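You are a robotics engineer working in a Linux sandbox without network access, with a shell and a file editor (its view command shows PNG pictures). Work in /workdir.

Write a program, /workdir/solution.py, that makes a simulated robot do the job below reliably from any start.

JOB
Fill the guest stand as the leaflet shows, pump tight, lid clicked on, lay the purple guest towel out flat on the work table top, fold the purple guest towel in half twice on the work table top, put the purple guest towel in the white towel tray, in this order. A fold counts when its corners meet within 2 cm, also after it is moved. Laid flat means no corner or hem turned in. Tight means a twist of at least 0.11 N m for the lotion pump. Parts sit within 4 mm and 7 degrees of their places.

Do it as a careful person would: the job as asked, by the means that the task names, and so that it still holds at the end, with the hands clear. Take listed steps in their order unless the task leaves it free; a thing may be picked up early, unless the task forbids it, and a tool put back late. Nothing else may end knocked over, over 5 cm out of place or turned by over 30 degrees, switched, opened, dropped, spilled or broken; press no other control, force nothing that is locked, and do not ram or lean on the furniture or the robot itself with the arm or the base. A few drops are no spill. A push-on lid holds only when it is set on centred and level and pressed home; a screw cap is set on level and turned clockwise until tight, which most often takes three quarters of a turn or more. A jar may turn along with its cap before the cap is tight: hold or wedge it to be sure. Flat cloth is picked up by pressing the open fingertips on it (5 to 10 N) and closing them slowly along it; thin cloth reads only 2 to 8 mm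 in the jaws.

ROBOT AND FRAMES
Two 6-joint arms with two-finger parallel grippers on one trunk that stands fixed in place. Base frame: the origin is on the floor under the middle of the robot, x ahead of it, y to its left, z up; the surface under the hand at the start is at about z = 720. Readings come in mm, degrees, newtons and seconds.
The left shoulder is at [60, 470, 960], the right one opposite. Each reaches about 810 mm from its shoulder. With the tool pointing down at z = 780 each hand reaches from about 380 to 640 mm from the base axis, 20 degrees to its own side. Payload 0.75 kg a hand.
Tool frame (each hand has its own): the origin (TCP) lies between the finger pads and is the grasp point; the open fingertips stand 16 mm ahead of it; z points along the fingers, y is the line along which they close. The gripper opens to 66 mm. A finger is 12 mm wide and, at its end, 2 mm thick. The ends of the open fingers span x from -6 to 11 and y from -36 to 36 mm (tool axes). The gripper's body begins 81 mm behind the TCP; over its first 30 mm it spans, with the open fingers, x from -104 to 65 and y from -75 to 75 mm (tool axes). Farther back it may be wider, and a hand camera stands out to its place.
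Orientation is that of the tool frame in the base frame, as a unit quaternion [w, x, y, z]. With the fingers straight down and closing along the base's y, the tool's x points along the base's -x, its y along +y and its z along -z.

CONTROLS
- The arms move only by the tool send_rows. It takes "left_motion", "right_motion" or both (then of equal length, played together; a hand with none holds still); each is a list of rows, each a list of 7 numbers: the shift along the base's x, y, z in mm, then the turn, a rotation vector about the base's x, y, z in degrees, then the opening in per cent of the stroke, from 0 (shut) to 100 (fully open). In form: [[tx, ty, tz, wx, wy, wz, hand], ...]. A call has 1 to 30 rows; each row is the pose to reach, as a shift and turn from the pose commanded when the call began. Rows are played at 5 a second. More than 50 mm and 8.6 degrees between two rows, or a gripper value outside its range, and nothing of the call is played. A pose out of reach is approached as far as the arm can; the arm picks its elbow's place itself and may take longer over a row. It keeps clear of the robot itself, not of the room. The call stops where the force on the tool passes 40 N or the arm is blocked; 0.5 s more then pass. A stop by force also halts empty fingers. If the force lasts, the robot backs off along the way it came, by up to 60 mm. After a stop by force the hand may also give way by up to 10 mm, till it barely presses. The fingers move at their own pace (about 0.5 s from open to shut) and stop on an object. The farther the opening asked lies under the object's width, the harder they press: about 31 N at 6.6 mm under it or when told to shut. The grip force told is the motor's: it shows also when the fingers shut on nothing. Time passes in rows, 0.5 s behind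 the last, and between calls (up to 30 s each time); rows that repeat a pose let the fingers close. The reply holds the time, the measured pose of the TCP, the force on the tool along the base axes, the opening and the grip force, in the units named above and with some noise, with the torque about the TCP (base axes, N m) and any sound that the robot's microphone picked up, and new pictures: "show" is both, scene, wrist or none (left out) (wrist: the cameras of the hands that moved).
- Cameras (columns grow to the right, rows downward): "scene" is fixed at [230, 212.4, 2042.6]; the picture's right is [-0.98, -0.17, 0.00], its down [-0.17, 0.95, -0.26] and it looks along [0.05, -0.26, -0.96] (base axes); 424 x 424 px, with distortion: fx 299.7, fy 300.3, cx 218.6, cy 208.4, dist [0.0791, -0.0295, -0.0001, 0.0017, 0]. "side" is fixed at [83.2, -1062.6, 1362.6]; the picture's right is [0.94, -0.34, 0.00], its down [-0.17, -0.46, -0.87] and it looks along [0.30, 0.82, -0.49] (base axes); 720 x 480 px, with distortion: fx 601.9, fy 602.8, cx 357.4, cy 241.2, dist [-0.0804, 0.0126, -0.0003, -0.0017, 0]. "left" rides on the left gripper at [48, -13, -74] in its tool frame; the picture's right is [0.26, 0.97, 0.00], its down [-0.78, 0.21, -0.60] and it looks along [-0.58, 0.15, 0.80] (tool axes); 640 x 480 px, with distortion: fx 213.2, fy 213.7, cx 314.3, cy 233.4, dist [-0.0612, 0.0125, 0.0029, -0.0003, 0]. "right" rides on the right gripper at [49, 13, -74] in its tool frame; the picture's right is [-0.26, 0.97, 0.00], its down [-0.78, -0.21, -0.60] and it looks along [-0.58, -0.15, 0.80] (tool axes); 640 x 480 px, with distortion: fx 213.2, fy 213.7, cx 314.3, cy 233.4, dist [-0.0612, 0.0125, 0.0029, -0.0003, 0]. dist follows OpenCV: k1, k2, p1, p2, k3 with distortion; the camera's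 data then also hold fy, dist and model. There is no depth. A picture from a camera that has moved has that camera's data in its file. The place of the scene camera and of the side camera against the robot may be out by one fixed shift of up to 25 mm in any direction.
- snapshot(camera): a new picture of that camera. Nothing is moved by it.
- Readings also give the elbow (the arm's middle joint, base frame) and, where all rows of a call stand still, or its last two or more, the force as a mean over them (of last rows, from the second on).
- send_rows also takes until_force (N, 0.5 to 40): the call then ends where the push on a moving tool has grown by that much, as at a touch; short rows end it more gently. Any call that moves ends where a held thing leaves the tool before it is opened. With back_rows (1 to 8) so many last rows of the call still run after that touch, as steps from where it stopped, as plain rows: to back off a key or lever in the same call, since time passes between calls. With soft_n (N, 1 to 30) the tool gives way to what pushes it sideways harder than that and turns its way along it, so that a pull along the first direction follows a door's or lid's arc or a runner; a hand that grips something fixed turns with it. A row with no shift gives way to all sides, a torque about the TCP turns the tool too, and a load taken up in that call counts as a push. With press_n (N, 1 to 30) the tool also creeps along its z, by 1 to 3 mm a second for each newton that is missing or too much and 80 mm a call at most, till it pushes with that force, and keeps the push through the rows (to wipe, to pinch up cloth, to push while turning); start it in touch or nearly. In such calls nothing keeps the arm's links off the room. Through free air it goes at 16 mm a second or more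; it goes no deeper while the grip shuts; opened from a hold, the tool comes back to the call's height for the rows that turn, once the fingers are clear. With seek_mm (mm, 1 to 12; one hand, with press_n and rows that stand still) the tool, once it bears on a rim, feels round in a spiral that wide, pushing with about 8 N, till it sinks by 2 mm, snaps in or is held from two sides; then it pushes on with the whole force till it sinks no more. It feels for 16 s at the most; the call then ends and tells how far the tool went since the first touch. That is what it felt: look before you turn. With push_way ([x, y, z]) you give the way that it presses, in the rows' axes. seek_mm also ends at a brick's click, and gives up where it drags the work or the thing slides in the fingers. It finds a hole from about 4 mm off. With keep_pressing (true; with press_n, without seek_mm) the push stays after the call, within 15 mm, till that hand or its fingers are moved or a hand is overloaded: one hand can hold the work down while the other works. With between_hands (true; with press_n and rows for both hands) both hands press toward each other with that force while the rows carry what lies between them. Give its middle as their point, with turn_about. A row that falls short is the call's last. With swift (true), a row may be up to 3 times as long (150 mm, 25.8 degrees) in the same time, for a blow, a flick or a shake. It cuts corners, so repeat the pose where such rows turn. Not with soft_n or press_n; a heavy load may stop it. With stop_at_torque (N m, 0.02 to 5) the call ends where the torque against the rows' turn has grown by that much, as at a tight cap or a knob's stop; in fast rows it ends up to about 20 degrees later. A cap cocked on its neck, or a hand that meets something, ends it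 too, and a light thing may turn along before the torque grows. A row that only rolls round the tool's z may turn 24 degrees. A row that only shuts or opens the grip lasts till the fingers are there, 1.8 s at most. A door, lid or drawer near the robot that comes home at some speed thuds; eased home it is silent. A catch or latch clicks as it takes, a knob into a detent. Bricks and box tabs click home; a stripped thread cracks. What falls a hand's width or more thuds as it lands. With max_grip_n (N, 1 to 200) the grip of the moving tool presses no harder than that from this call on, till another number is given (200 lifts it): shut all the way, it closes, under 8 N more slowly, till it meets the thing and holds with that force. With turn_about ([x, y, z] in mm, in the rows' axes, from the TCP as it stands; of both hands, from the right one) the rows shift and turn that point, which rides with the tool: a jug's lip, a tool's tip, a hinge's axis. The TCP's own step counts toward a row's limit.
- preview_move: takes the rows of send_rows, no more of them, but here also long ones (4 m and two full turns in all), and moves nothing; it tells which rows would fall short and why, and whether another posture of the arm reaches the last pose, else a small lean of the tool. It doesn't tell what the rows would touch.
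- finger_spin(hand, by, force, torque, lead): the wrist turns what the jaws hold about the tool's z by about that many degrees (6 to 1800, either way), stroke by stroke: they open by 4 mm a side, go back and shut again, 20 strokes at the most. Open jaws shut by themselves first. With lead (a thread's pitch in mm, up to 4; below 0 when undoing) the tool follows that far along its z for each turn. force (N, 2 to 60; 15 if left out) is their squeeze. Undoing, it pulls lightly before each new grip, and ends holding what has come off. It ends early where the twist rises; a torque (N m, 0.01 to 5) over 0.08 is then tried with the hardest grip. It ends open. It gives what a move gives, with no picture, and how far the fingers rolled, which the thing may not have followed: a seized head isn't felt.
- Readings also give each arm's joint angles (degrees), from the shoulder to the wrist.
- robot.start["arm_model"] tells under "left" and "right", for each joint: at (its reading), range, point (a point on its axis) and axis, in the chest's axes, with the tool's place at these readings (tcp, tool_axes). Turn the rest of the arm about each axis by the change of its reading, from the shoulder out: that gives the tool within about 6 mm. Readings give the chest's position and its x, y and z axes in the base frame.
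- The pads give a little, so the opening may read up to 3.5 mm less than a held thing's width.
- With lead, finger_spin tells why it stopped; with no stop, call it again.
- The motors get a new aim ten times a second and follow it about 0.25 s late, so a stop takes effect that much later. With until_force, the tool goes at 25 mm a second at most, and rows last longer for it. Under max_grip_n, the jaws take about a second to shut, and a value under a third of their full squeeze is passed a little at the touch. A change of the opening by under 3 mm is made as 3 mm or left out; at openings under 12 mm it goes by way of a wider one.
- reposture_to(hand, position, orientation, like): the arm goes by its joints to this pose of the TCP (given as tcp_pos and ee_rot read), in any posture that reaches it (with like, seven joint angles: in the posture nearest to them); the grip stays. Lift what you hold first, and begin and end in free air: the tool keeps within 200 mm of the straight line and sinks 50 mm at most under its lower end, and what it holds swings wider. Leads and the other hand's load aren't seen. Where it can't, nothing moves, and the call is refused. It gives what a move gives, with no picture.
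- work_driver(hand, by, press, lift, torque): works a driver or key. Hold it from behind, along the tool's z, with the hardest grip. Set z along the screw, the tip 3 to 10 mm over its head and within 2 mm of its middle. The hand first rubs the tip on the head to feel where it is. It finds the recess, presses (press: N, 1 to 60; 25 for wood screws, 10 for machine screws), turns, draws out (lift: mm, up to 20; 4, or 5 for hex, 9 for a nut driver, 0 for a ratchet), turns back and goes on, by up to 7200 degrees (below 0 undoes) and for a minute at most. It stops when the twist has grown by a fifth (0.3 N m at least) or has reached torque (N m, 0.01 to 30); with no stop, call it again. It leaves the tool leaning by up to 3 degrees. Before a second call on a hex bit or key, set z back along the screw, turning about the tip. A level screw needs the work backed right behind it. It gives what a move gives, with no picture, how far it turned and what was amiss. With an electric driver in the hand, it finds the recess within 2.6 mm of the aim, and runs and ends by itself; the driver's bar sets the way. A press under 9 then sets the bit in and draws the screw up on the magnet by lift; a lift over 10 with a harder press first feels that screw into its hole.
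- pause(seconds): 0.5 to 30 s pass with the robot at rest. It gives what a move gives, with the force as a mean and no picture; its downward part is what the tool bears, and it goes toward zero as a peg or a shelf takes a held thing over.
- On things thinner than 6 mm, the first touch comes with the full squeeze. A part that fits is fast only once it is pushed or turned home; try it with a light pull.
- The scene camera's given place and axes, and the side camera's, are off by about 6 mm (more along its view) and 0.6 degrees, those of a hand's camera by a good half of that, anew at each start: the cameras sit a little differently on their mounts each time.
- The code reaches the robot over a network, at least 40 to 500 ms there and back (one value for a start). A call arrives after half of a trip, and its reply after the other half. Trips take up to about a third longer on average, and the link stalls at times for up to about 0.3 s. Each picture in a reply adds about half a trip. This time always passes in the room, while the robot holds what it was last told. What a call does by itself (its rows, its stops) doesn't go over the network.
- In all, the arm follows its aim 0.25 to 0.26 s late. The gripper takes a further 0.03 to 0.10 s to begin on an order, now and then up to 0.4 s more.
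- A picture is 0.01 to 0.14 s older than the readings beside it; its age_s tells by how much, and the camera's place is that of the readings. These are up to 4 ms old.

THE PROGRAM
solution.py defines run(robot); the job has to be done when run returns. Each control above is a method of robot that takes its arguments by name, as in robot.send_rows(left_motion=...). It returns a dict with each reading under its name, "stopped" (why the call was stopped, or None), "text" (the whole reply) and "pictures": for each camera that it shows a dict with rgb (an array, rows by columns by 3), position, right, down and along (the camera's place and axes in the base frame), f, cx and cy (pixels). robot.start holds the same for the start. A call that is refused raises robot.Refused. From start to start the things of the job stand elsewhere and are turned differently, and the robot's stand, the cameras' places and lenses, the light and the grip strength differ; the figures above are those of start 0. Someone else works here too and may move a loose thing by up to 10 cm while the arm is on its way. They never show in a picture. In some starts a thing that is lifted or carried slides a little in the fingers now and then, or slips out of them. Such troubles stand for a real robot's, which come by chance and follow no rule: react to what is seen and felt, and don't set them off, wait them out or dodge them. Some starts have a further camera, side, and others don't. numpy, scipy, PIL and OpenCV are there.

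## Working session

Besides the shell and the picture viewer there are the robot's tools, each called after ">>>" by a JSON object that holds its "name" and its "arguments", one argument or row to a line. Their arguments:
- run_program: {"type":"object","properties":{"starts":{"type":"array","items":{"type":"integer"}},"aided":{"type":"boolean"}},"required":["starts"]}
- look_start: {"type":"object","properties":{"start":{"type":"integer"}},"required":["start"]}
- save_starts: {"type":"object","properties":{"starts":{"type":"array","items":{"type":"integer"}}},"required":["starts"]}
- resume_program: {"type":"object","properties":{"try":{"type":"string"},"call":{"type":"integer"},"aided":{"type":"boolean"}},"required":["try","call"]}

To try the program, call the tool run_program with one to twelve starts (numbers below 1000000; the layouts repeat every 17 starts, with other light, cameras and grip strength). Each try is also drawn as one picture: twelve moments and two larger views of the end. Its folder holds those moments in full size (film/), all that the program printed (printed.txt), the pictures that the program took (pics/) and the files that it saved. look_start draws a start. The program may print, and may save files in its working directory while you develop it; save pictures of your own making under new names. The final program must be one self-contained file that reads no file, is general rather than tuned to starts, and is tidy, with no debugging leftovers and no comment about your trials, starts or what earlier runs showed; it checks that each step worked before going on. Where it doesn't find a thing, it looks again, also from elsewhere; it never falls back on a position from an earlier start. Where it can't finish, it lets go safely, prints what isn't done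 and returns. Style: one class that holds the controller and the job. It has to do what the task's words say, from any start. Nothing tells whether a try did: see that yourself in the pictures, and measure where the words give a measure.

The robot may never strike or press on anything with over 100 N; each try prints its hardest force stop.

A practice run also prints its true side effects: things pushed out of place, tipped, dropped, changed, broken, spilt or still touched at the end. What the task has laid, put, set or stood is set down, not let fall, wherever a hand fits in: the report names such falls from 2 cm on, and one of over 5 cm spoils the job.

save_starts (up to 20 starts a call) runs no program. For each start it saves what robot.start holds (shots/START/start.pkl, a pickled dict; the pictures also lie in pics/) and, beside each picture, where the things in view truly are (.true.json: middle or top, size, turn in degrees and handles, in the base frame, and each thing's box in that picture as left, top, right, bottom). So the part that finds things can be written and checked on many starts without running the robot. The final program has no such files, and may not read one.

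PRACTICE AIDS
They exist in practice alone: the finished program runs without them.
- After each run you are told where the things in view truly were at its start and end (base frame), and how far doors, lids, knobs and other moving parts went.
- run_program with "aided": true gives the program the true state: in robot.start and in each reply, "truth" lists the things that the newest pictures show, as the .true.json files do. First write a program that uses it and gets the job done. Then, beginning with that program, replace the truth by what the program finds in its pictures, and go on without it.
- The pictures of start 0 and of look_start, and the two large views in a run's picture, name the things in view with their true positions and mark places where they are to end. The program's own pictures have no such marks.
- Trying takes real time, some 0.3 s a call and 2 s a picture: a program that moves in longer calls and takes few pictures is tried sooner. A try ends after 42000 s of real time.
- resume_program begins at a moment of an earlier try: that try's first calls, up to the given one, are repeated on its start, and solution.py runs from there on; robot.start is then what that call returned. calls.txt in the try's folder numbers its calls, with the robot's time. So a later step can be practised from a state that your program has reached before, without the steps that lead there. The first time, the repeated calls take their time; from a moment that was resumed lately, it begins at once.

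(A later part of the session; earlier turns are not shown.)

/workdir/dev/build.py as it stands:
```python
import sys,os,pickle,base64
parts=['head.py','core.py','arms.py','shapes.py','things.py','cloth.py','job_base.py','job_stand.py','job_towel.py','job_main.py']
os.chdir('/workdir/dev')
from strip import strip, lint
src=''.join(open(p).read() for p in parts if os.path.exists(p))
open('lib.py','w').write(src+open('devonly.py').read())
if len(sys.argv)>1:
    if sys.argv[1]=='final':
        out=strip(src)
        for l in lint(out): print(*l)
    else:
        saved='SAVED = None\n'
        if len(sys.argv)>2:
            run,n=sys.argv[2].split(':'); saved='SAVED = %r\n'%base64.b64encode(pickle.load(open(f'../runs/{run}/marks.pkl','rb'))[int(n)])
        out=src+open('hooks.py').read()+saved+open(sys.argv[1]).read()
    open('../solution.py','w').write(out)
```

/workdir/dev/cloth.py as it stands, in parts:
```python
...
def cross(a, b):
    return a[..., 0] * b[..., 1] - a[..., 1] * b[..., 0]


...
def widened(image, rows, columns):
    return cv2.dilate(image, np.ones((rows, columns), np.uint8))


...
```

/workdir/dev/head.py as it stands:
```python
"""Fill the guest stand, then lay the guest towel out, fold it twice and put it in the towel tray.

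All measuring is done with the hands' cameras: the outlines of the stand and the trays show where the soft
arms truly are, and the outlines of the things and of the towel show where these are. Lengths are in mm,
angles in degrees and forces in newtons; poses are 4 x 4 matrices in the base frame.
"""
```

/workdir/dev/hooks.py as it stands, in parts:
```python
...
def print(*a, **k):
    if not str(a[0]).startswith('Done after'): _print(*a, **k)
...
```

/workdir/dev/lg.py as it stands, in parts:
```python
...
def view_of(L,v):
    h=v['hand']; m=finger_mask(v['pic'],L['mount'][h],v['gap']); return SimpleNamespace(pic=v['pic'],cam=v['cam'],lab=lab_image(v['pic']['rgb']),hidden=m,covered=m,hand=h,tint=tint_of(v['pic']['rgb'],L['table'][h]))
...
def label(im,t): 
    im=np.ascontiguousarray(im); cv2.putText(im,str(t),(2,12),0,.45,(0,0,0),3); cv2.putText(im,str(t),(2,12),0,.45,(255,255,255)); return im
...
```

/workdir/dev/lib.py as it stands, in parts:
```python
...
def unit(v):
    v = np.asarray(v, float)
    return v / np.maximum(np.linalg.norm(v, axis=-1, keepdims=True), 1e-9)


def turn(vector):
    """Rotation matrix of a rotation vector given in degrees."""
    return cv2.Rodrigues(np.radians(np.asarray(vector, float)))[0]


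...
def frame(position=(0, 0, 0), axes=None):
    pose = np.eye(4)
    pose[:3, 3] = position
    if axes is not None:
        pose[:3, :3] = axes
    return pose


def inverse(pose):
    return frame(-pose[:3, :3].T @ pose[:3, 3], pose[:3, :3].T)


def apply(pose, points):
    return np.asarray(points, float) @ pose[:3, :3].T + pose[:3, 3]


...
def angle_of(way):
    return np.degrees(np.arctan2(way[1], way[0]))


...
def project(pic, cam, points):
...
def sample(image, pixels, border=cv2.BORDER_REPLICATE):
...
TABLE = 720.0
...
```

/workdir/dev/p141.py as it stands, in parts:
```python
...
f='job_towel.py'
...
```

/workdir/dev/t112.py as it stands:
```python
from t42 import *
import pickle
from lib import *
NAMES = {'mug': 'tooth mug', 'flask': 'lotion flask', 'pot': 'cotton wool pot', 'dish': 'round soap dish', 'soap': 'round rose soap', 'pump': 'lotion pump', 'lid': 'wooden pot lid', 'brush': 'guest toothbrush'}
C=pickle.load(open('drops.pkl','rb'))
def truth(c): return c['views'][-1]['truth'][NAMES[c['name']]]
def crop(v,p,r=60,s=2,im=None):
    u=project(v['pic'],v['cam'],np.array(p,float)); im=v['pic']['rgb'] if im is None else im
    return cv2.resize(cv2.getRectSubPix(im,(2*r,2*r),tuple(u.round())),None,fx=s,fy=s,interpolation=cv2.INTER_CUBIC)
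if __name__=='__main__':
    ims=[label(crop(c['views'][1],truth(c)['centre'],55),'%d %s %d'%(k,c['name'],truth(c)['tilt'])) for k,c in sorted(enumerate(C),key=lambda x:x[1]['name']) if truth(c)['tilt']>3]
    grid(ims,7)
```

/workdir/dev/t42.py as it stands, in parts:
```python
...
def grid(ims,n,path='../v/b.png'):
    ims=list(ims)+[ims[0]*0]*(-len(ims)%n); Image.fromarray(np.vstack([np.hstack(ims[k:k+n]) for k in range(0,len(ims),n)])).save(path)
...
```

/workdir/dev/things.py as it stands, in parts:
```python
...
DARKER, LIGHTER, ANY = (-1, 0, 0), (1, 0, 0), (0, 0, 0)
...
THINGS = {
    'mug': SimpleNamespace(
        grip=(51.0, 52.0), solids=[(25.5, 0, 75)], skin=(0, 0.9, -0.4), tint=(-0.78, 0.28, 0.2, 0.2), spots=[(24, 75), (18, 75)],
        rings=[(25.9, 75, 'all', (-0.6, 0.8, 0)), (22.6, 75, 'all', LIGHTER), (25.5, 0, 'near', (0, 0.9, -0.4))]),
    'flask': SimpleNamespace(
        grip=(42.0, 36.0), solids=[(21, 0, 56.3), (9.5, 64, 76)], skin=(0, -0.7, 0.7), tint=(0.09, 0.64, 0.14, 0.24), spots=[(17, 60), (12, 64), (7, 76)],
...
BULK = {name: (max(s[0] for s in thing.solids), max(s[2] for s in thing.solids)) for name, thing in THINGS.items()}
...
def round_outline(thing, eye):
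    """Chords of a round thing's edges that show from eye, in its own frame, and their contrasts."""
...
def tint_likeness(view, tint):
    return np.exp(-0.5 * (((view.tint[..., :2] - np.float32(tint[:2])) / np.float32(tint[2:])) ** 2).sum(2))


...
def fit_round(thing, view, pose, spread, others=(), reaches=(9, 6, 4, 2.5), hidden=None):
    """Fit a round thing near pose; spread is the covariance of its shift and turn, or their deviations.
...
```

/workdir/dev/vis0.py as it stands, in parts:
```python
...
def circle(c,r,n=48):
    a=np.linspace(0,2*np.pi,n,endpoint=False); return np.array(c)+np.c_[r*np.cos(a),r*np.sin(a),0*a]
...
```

View /workdir/v/b.png

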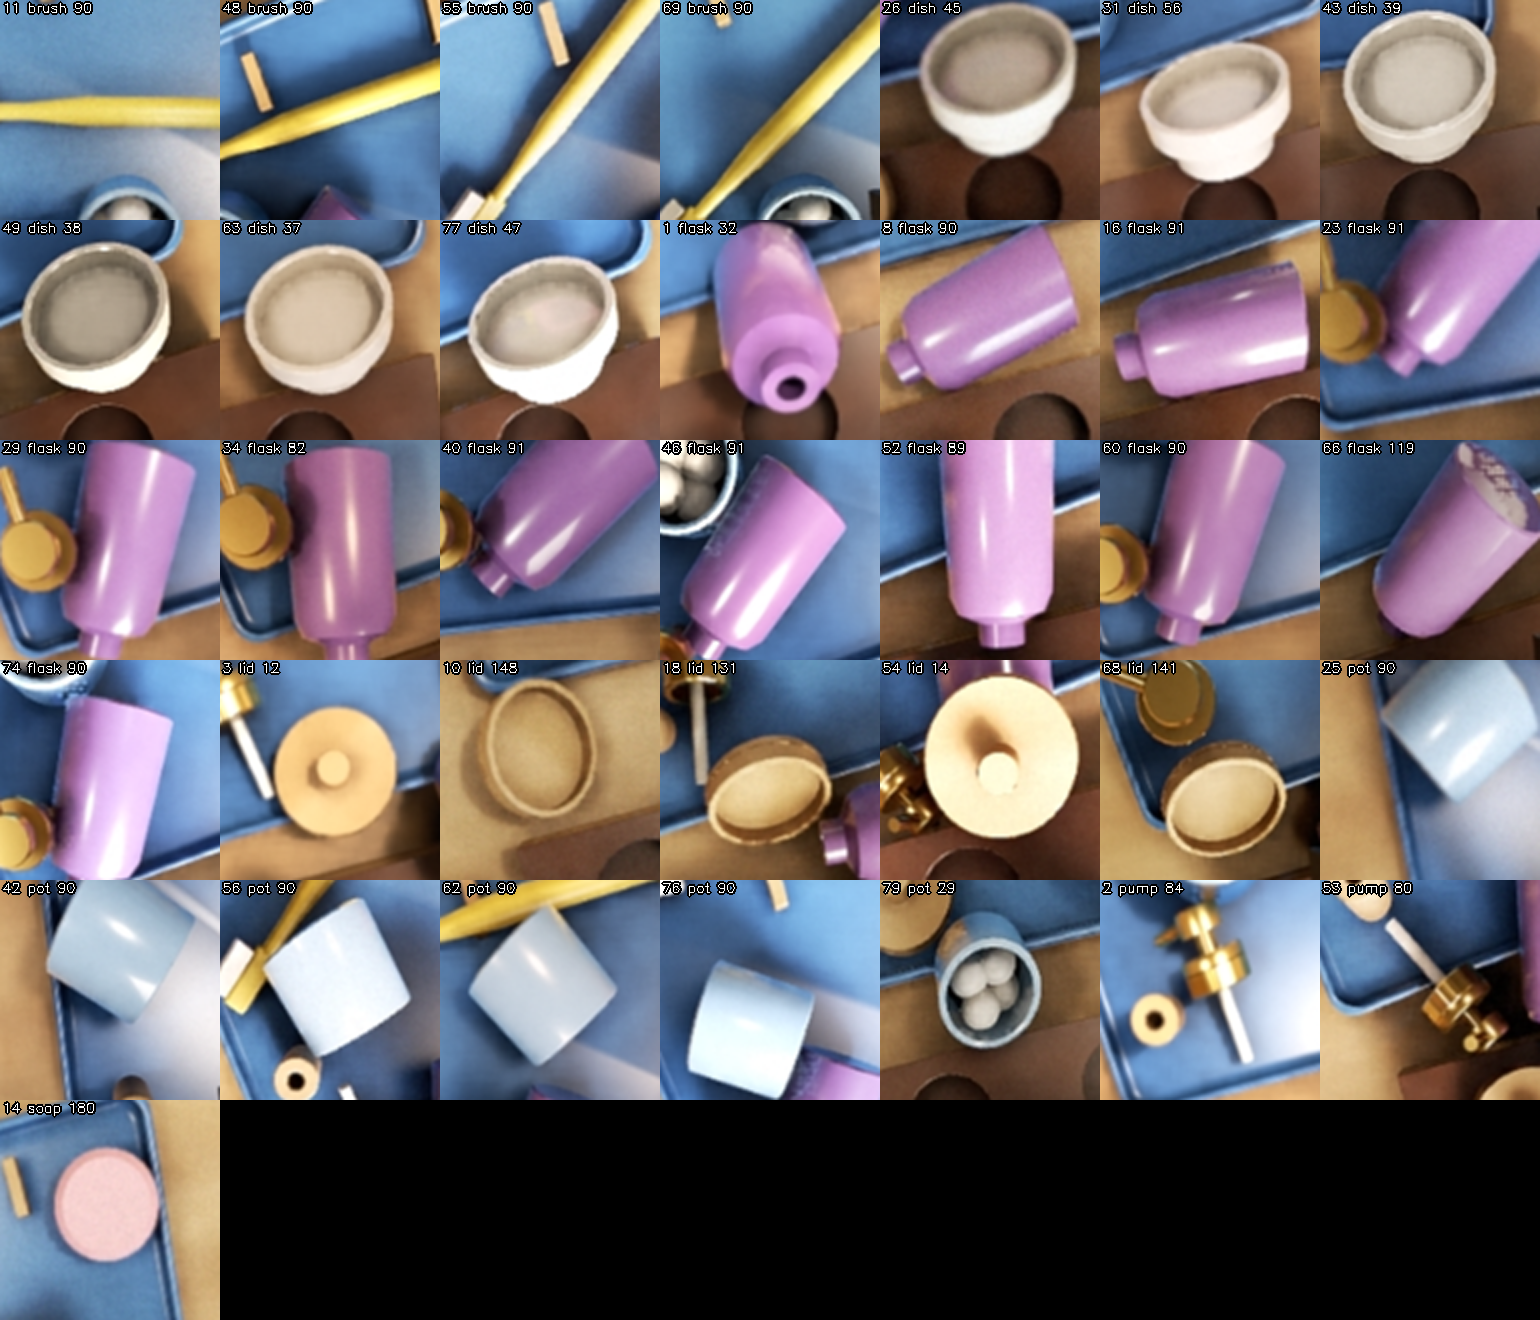

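```bash
cd /workdir/dev && cat > fallen.py <<'EOF'


# ---------------------------------------------------------------- things that have fallen over

def from_any_side(name):
    """A thing's entry in THINGS, with the edges that it shows however it lies."""
    solids = THINGS[name].solids + {'flask': [(16, 62, 64)], 'pump': [(2.7, 0, 33), (3, 47.5, 55)]}.get(name, [])
    rings = [(radius, z, 'all', ANY) for radius, foot, top in solids for z in (foot, top)[top - foot < 3:] if radius > 5]
    mouths = [(23, 0, 'all', ANY)] if name == 'lid' else [mouth for mouth in THINGS[name].rings if mouth[3] == LIGHTER]
    return SimpleNamespace(solids=solids, rings=rings + mouths, skin=ANY, tint=THINGS[name].tint, middle=BULK[name][1] / 2)


def fallen_guesses(thing, view, point, count=30):
    """The likeliest poses, from one view, of a thing that lies any way near point."""
    cell, half, margin = 2.0, 60, 25
    steps = cell * np.arange(-half - margin, half + margin)
    points = np.stack(np.meshgrid(point[0] + steps, point[1] + steps, TABLE + 24, indexing='ij'), -1)[:, :, 0]
    pixels = project(view.pic, view.cam, points)
    shown, slopes = sample(1 - view.hidden, pixels, cv2.BORDER_CONSTANT), np.gradient(sample(view.lab, pixels), axis=(0, 1))
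    across = np.array([np.linalg.norm(np.cos(a) * slopes[1] - np.sin(a) * slopes[0], axis=2) for a in np.arange(8) * np.pi / 8])
    edges = [cv2.blur(widened(shown * np.tanh(edge / 4) * (edge / (across.max(0) + 0.1)) ** 4, 3, 3), (3, 3)) for edge in across]
    inner = slice(margin, -margin)
    colour = cv2.blur(sample(tint_likeness(view, thing.tint), pixels) * shown, (11, 11)).clip(0, 0.4)[inner, inner]
    found = []
    for tilt in range(0, 181, 15):
        chords = round_outline(thing, turn([0, -tilt, 0])[:, 2] * (view.cam[2, 3] - points[0, 0, 2]) + [0, 0, thing.middle])[0]
        for way in np.linspace(0, 360, 1 + int(30 * np.sin(np.radians(tilt))), endpoint=False):
            axes = turn([0, 0, way]) @ turn([0, tilt, 0])
            flat = (chords - [0, 0, thing.middle]) @ axes[:2].T
            kinds, cells = np.round(angle_of((flat[:, 1] - flat[:, 0]).T) / 22.5) % 8, np.round(flat[:, 0] / cell) + margin
            score = colour + sum(edges[k][i:i + 2 * half, j:j + 2 * half] for k, i, j in np.c_[kinds, cells].astype(int)) / len(flat)
            middle = points[inner, inner].reshape(-1, 3)[score.argmax()]
            aslant = turn(np.degrees(np.cross([0, 0, 1], unit(view.cam[:3, 3] - middle))))
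            found.append((score.max(), frame(middle, aslant @ axes) @ frame([0, 0, -thing.middle])))
    return [pose for _, pose in sorted(found, key=lambda guess: -guess[0])[:count]]


def fit_fallen(thing, views, pose, spreads=(1.0, 0.5, 0.1)):
    """Fit a thing near pose to several views; gives its pose and the share of its outline that lies on edges."""
    for spread in spreads:
        mix = np.diag([3.0, 3.0, 8.0, 8.0, 8.0, 0.05]) * spread
        mix[3:] = pose[:3, :3] @ mix[3:]
        mix[:3] += np.radians(np.cross(thing.middle * pose[:3, 2], mix[3:].T)).T
        cov, shares = mix @ mix.T, []
        for view in views:
            cov[:3, :3] += 0.5 * np.eye(3)
            pose, cov, share = fit_round(thing, view, pose, cov, reaches=[r for r in (7, 4, 2.5) if r < 2.5 + 5 * spread])
            shares.append(share)
    return pose, np.mean(shares)
EOF
sed -i "s/'things.py','cloth.py'/'things.py','fallen.py','cloth.py'/" build.py; python build.py
cat > t113.py <<'EOF'
from t112 import *
import time,os
from multiprocessing import Pool
cv2.setNumThreads(1)
def one(k):
    c=C[k]; T=truth(c); V=[view_of(c,v) for v in c['views']]; th=from_any_side(c['name']); t=time.time()
    p=np.array(T['centre'])+[25,-20,0]
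    G=fallen_guesses(th,V[0],p,12)+fallen_guesses(th,V[1],p,12); t1=time.time()-t
    F=sorted([fit_fallen(th,V,g) for g in G],key=lambda f:-f[1]); pose,sh=F[0]
    alt=next((f[1] for f in F if f[0][:3,2]@pose[:3,2]<.95),0)
    tilt=np.degrees(np.arccos(pose[2,2])); mid=apply(pose,[0,0,th.middle])
    v=V[1]; ch=round_outline(th,apply(inverse(pose),v.cam[:3,3]))[0]; im=crop(c['views'][1],T['centre'],55); u=project(v.pic,v.cam,np.array(T['centre'])).round()
    for q in project(v.pic,v.cam,apply(pose,ch[:,0])): cv2.circle(im,tuple(((q-u)*2+110).round().astype(int).tolist()),1,(255,0,0),-1)
    return '%d %s true %d got %.0f share %.2f alt %.2f off %s t %.1f %.1f'%(k,c['name'],T['tilt'],tilt,sh,alt,(mid-T['centre']).round(),t1,time.time()-t),label(im,'%d %d/%.0f %.2f'%(k,T['tilt'],tilt,sh))
if __name__=='__main__':
    ks=[k for k,c in sorted(enumerate(C),key=lambda x:x[1]['name']) if (truth(c)['tilt']>3)!=bool(os.environ.get('UP')) and c['name']!='brush']
    with Pool(os.cpu_count()) as P: R=P.map(one,ks)
    for r in R: print(r[0])
    grid([r[1] for r in R],7)
EOF
nproc; OMP_NUM_THREADS=1 python t113.py
```

```text
2
26 dish true 45 got 47 share 0.77 alt 0.39 off [-7.  5. -1.] t 0.7 1.6
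31 dish true 56 got 56 share 0.69 alt 0.45 off [ 4.  2. -0.] t 0.7 1.6
43 dish true 39 got 38 share 0.90 alt 0.43 off [-5. -2. -2.] t 0.7 1.6
49 dish true 38 got 39 share 0.88 alt 0.52 off [-2. -5. -1.] t 0.6 1.6
63 dish true 37 got 37 share 0.83 alt 0.47 off [-1. -3. -1.] t 0.7 1.6
77 dish true 47 got 46 share 0.75 alt 0.46 off [ 3. -2. -1.] t 0.7 1.7
1 flask true 32 got 142 share 0.65 alt 0.54 off [-10.   3. -18.] t 0.6 1.6
8 flask true 90 got 91 share 0.76 alt 0.59 off [-5. -6. -0.] t 0.7 1.6
16 flask true 91 got 91 share 0.76 alt 0.59 off [ 3. -2. -0.] t 0.8 1.8
23 flask true 91 got 92 share 0.67 alt 0.45 off [-15.  11.  -0.] t 0.6 1.6
29 flask true 90 got 89 share 0.73 alt 0.45 off [ 5.  2. -1.] t 0.6 1.7
34 flask true 82 got 80 share 0.67 alt 0.45 off [ 9.  2. -2.] t 0.7 1.6
40 flask true 91 got 91 share 0.76 alt 0.52 off [-14.   3.  -1.] t 0.7 1.7
46 flask true 91 got 91 share 0.79 alt 0.55 off [  7. -11.  -1.] t 0.7 1.7
52 flask true 89 got 109 share 0.50 alt 0.44 off [1. 5. 5.] t 0.6 1.5
60 flask true 90 got 115 share 0.49 alt 0.49 off [ 1. -3.  5.] t 0.6 1.6
66 flask true 119 got 117 share 0.82 alt 0.56 off [7. 2. 0.] t 0.6 1.6
74 flask true 90 got 91 share 0.74 alt 0.50 off [14. -8. -1.] t 0.7 1.7
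3 lid true 12 got 11 share 0.92 alt 0.58 off [ 1.  1. -0.] t 0.6 1.4
10 lid true 148 got 148 share 0.90 alt 0.75 off [-8. -6.  1.] t 0.5 1.5
18 lid true 131 got 132 share 0.90 alt 0.53 off [ 5. -4.  1.] t 0.6 1.5
54 lid true 14 got 8 share 0.45 alt 0.42 off [  2.   1. -20.] t 0.6 1.5
68 lid true 141 got 142 share 0.94 alt 0.62 off [11.  2.  1.] t 0.6 1.6
25 pot true 90 got 111 share 0.47 alt 0.44 off [-14.  16.  -4.] t 0.5 1.4
42 pot true 90 got 90 share 0.80 alt 0.70 off [-15.   7.  -0.] t 0.5 1.4
56 pot true 90 got 90 share 0.88 alt 0.57 off [-1.  3.  0.] t 0.5 1.4
62 pot true 90 got 89 share 0.84 alt 0.82 off [-1. -2. -0.] t 0.5 1.2
76 pot true 90 got 88 share 0.81 alt 0.78 off [ 13. -13.  -0.] t 0.5 1.4
79 pot true 29 got 28 share 0.99 alt 0.99 off [-4. -1. -1.] t 0.5 1.3
2 pump true 84 got 126 share 0.50 alt 0.48 off [-4.  2. 10.] t 0.5 1.4
53 pump true 80 got 81 share 0.79 alt 0.62 off [-0.  6. -7.] t 0.5 1.4
14 soap true 180 got 178 share 0.92 alt 0.92 off [-1. -1.  1.] t 0.3 1.1
```

View /workdir/v/b.png

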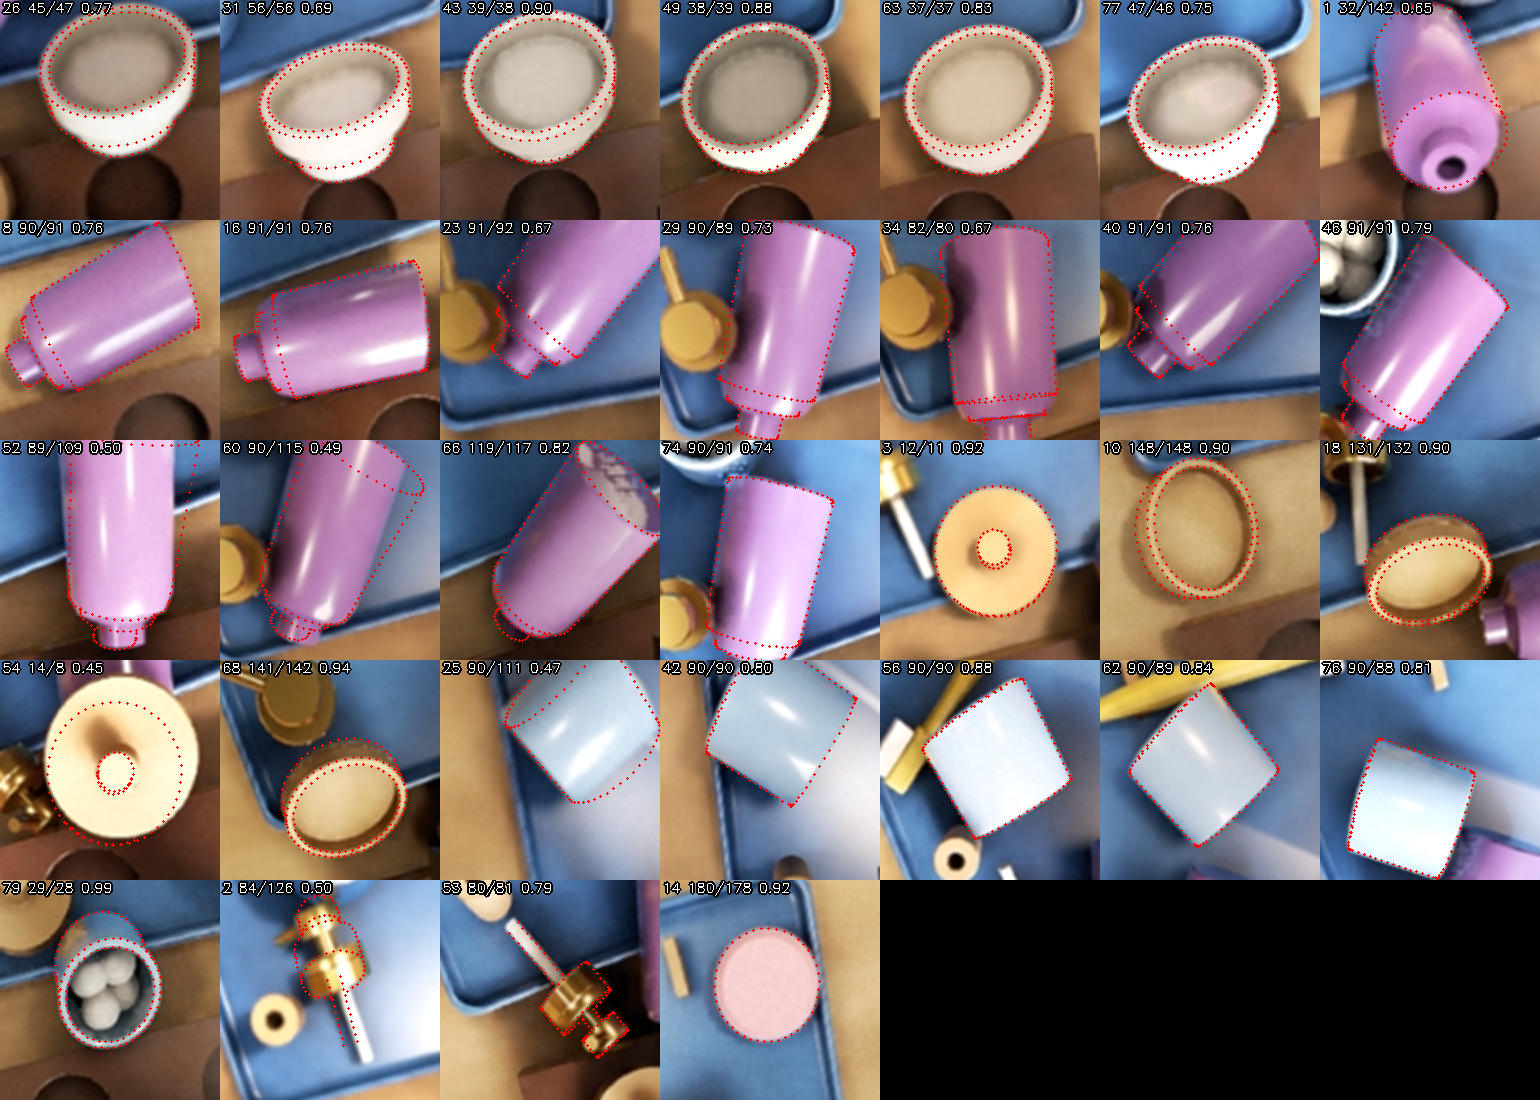

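```bash
cd /workdir/dev && wc -l head.py core.py arms.py shapes.py things.py fallen.py cloth.py job_base.py job_stand.py job_towel.py job_main.py && cat fallen.py && cat t113.py
```

```text
     6 head.py
   203 core.py
   108 arms.py
    84 shapes.py
   229 things.py
    49 fallen.py
   171 cloth.py
   289 job_base.py
   700 job_stand.py
   575 job_towel.py
    69 job_main.py
  2483 total


# ---------------------------------------------------------------- things that have fallen over

def from_any_side(name):
    """A thing's entry in THINGS, with the edges that it shows however it lies."""
    solids = THINGS[name].solids + {'flask': [(16, 62, 64)], 'pump': [(2.7, 0, 33), (3, 47.5, 55)]}.get(name, [])
    rings = [(radius, z, 'all', ANY) for radius, foot, top in solids for z in (foot, top)[top - foot < 3:] if radius > 5]
    mouths = [(23, 0, 'all', ANY)] if name == 'lid' else [mouth for mouth in THINGS[name].rings if mouth[3] == LIGHTER]
    return SimpleNamespace(solids=solids, rings=rings + mouths, skin=ANY, tint=THINGS[name].tint, middle=BULK[name][1] / 2)


def fallen_guesses(thing, view, point, count=30):
    """The likeliest poses, from one view, of a thing that lies any way near point."""
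    cell, half, margin = 2.0, 60, 25
    steps = cell * np.arange(-half - margin, half + margin)
    points = np.stack(np.meshgrid(point[0] + steps, point[1] + steps, TABLE + 24, indexing='ij'), -1)[:, :, 0]
    pixels = project(view.pic, view.cam, points)
    shown, slopes = sample(1 - view.hidden, pixels, cv2.BORDER_CONSTANT), np.gradient(sample(view.lab, pixels), axis=(0, 1))
    across = np.array([np.linalg.norm(np.cos(a) * slopes[1] - np.sin(a) * slopes[0], axis=2) for a in np.arange(8) * np.pi / 8])
    edges = [cv2.blur(widened(shown * np.tanh(edge / 4) * (edge / (across.max(0) + 0.1)) ** 4, 3, 3), (3, 3)) for edge in across]
    inner = slice(margin, -margin)
    colour = cv2.blur(sample(tint_likeness(view, thing.tint), pixels) * shown, (11, 11)).clip(0, 0.4)[inner, inner]
    found = []
    for tilt in range(0, 181, 15):
        chords = round_outline(thing, turn([0, -tilt, 0])[:, 2] * (view.cam[2, 3] - points[0, 0, 2]) + [0, 0, thing.middle])[0]
        for way in np.linspace(0, 360, 1 + int(30 * np.sin(np.radians(tilt))), endpoint=False):
            axes = turn([0, 0, way]) @ turn([0, tilt, 0])
            flat = (chords - [0, 0, thing.middle]) @ axes[:2].T
            kinds, cells = np.round(angle_of((flat[:, 1] - flat[:, 0]).T) / 22.5) % 8, np.round(flat[:, 0] / cell) + margin
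            score = colour + sum(edges[k][i:i + 2 * half, j:j + 2 * half] for k, i, j in np.c_[kinds, cells].astype(int)) / len(flat)
            middle = points[inner, inner].reshape(-1, 3)[score.argmax()]
            aslant = turn(np.degrees(np.cross([0, 0, 1], unit(view.cam[:3, 3] - middle))))
            found.append((score.max(), frame(middle, aslant @ axes) @ frame([0, 0, -thing.middle])))
    return [pose for _, pose in sorted(found, key=lambda guess: -guess[0])[:count]]


def fit_fallen(thing, views, pose, spreads=(1.0, 0.5, 0.1)):
    """Fit a thing near pose to several views; gives its pose and the share of its outline that lies on edges."""
    for spread in spreads:
        mix = np.diag([3.0, 3.0, 8.0, 8.0, 8.0, 0.05]) * spread
        mix[3:] = pose[:3, :3] @ mix[3:]
        mix[:3] += np.radians(np.cross(thing.middle * pose[:3, 2], mix[3:].T)).T
        cov, shares = mix @ mix.T, []
        for view in views:
            cov[:3, :3] += 0.5 * np.eye(3)
            pose, cov, share = fit_round(thing, view, pose, cov, reaches=[r for r in (7, 4, 2.5) if r < 2.5 + 5 * spread])
            shares.append(share)
    return pose, np.mean(shares)
from t112 import *
import time,os
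from multiprocessing import Pool
cv2.setNumThreads(1)
def one(k):
    c=C[k]; T=truth(c); V=[view_of(c,v) for v in c['views']]; th=from_any_side(c['name']); t=time.time()
    p=np.array(T['centre'])+[25,-20,0]
    G=fallen_guesses(th,V[0],p,12)+fallen_guesses(th,V[1],p,12); t1=time.time()-t
    F=sorted([fit_fallen(th,V,g) for g in G],key=lambda f:-f[1]); pose,sh=F[0]
    alt=next((f[1] for f in F if f[0][:3,2]@pose[:3,2]<.95),0)
    tilt=np.degrees(np.arccos(pose[2,2])); mid=apply(pose,[0,0,th.middle])
    v=V[1]; ch=round_outline(th,apply(inverse(pose),v.cam[:3,3]))[0]; im=crop(c['views'][1],T['centre'],55); u=project(v.pic,v.cam,np.array(T['centre'])).round()
    for q in project(v.pic,v.cam,apply(pose,ch[:,0])): cv2.circle(im,tuple(((q-u)*2+110).round().astype(int).tolist()),1,(255,0,0),-1)
    return '%d %s true %d got %.0f share %.2f alt %.2f off %s t %.1f %.1f'%(k,c['name'],T['tilt'],tilt,sh,alt,(mid-T['centre']).round(),t1,time.time()-t),label(im,'%d %d/%.0f %.2f'%(k,T['tilt'],tilt,sh))
if __name__=='__main__':
    ks=[k for k,c in sorted(enumerate(C),key=lambda x:x[1]['name']) if (truth(c)['tilt']>3)!=bool(os.environ.get('UP')) and c['name']!='brush']
    with Pool(os.cpu_count()) as P: R=P.map(one,ks)
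    for r in R: print(r[0])
    grid([r[1] for r in R],7)
```

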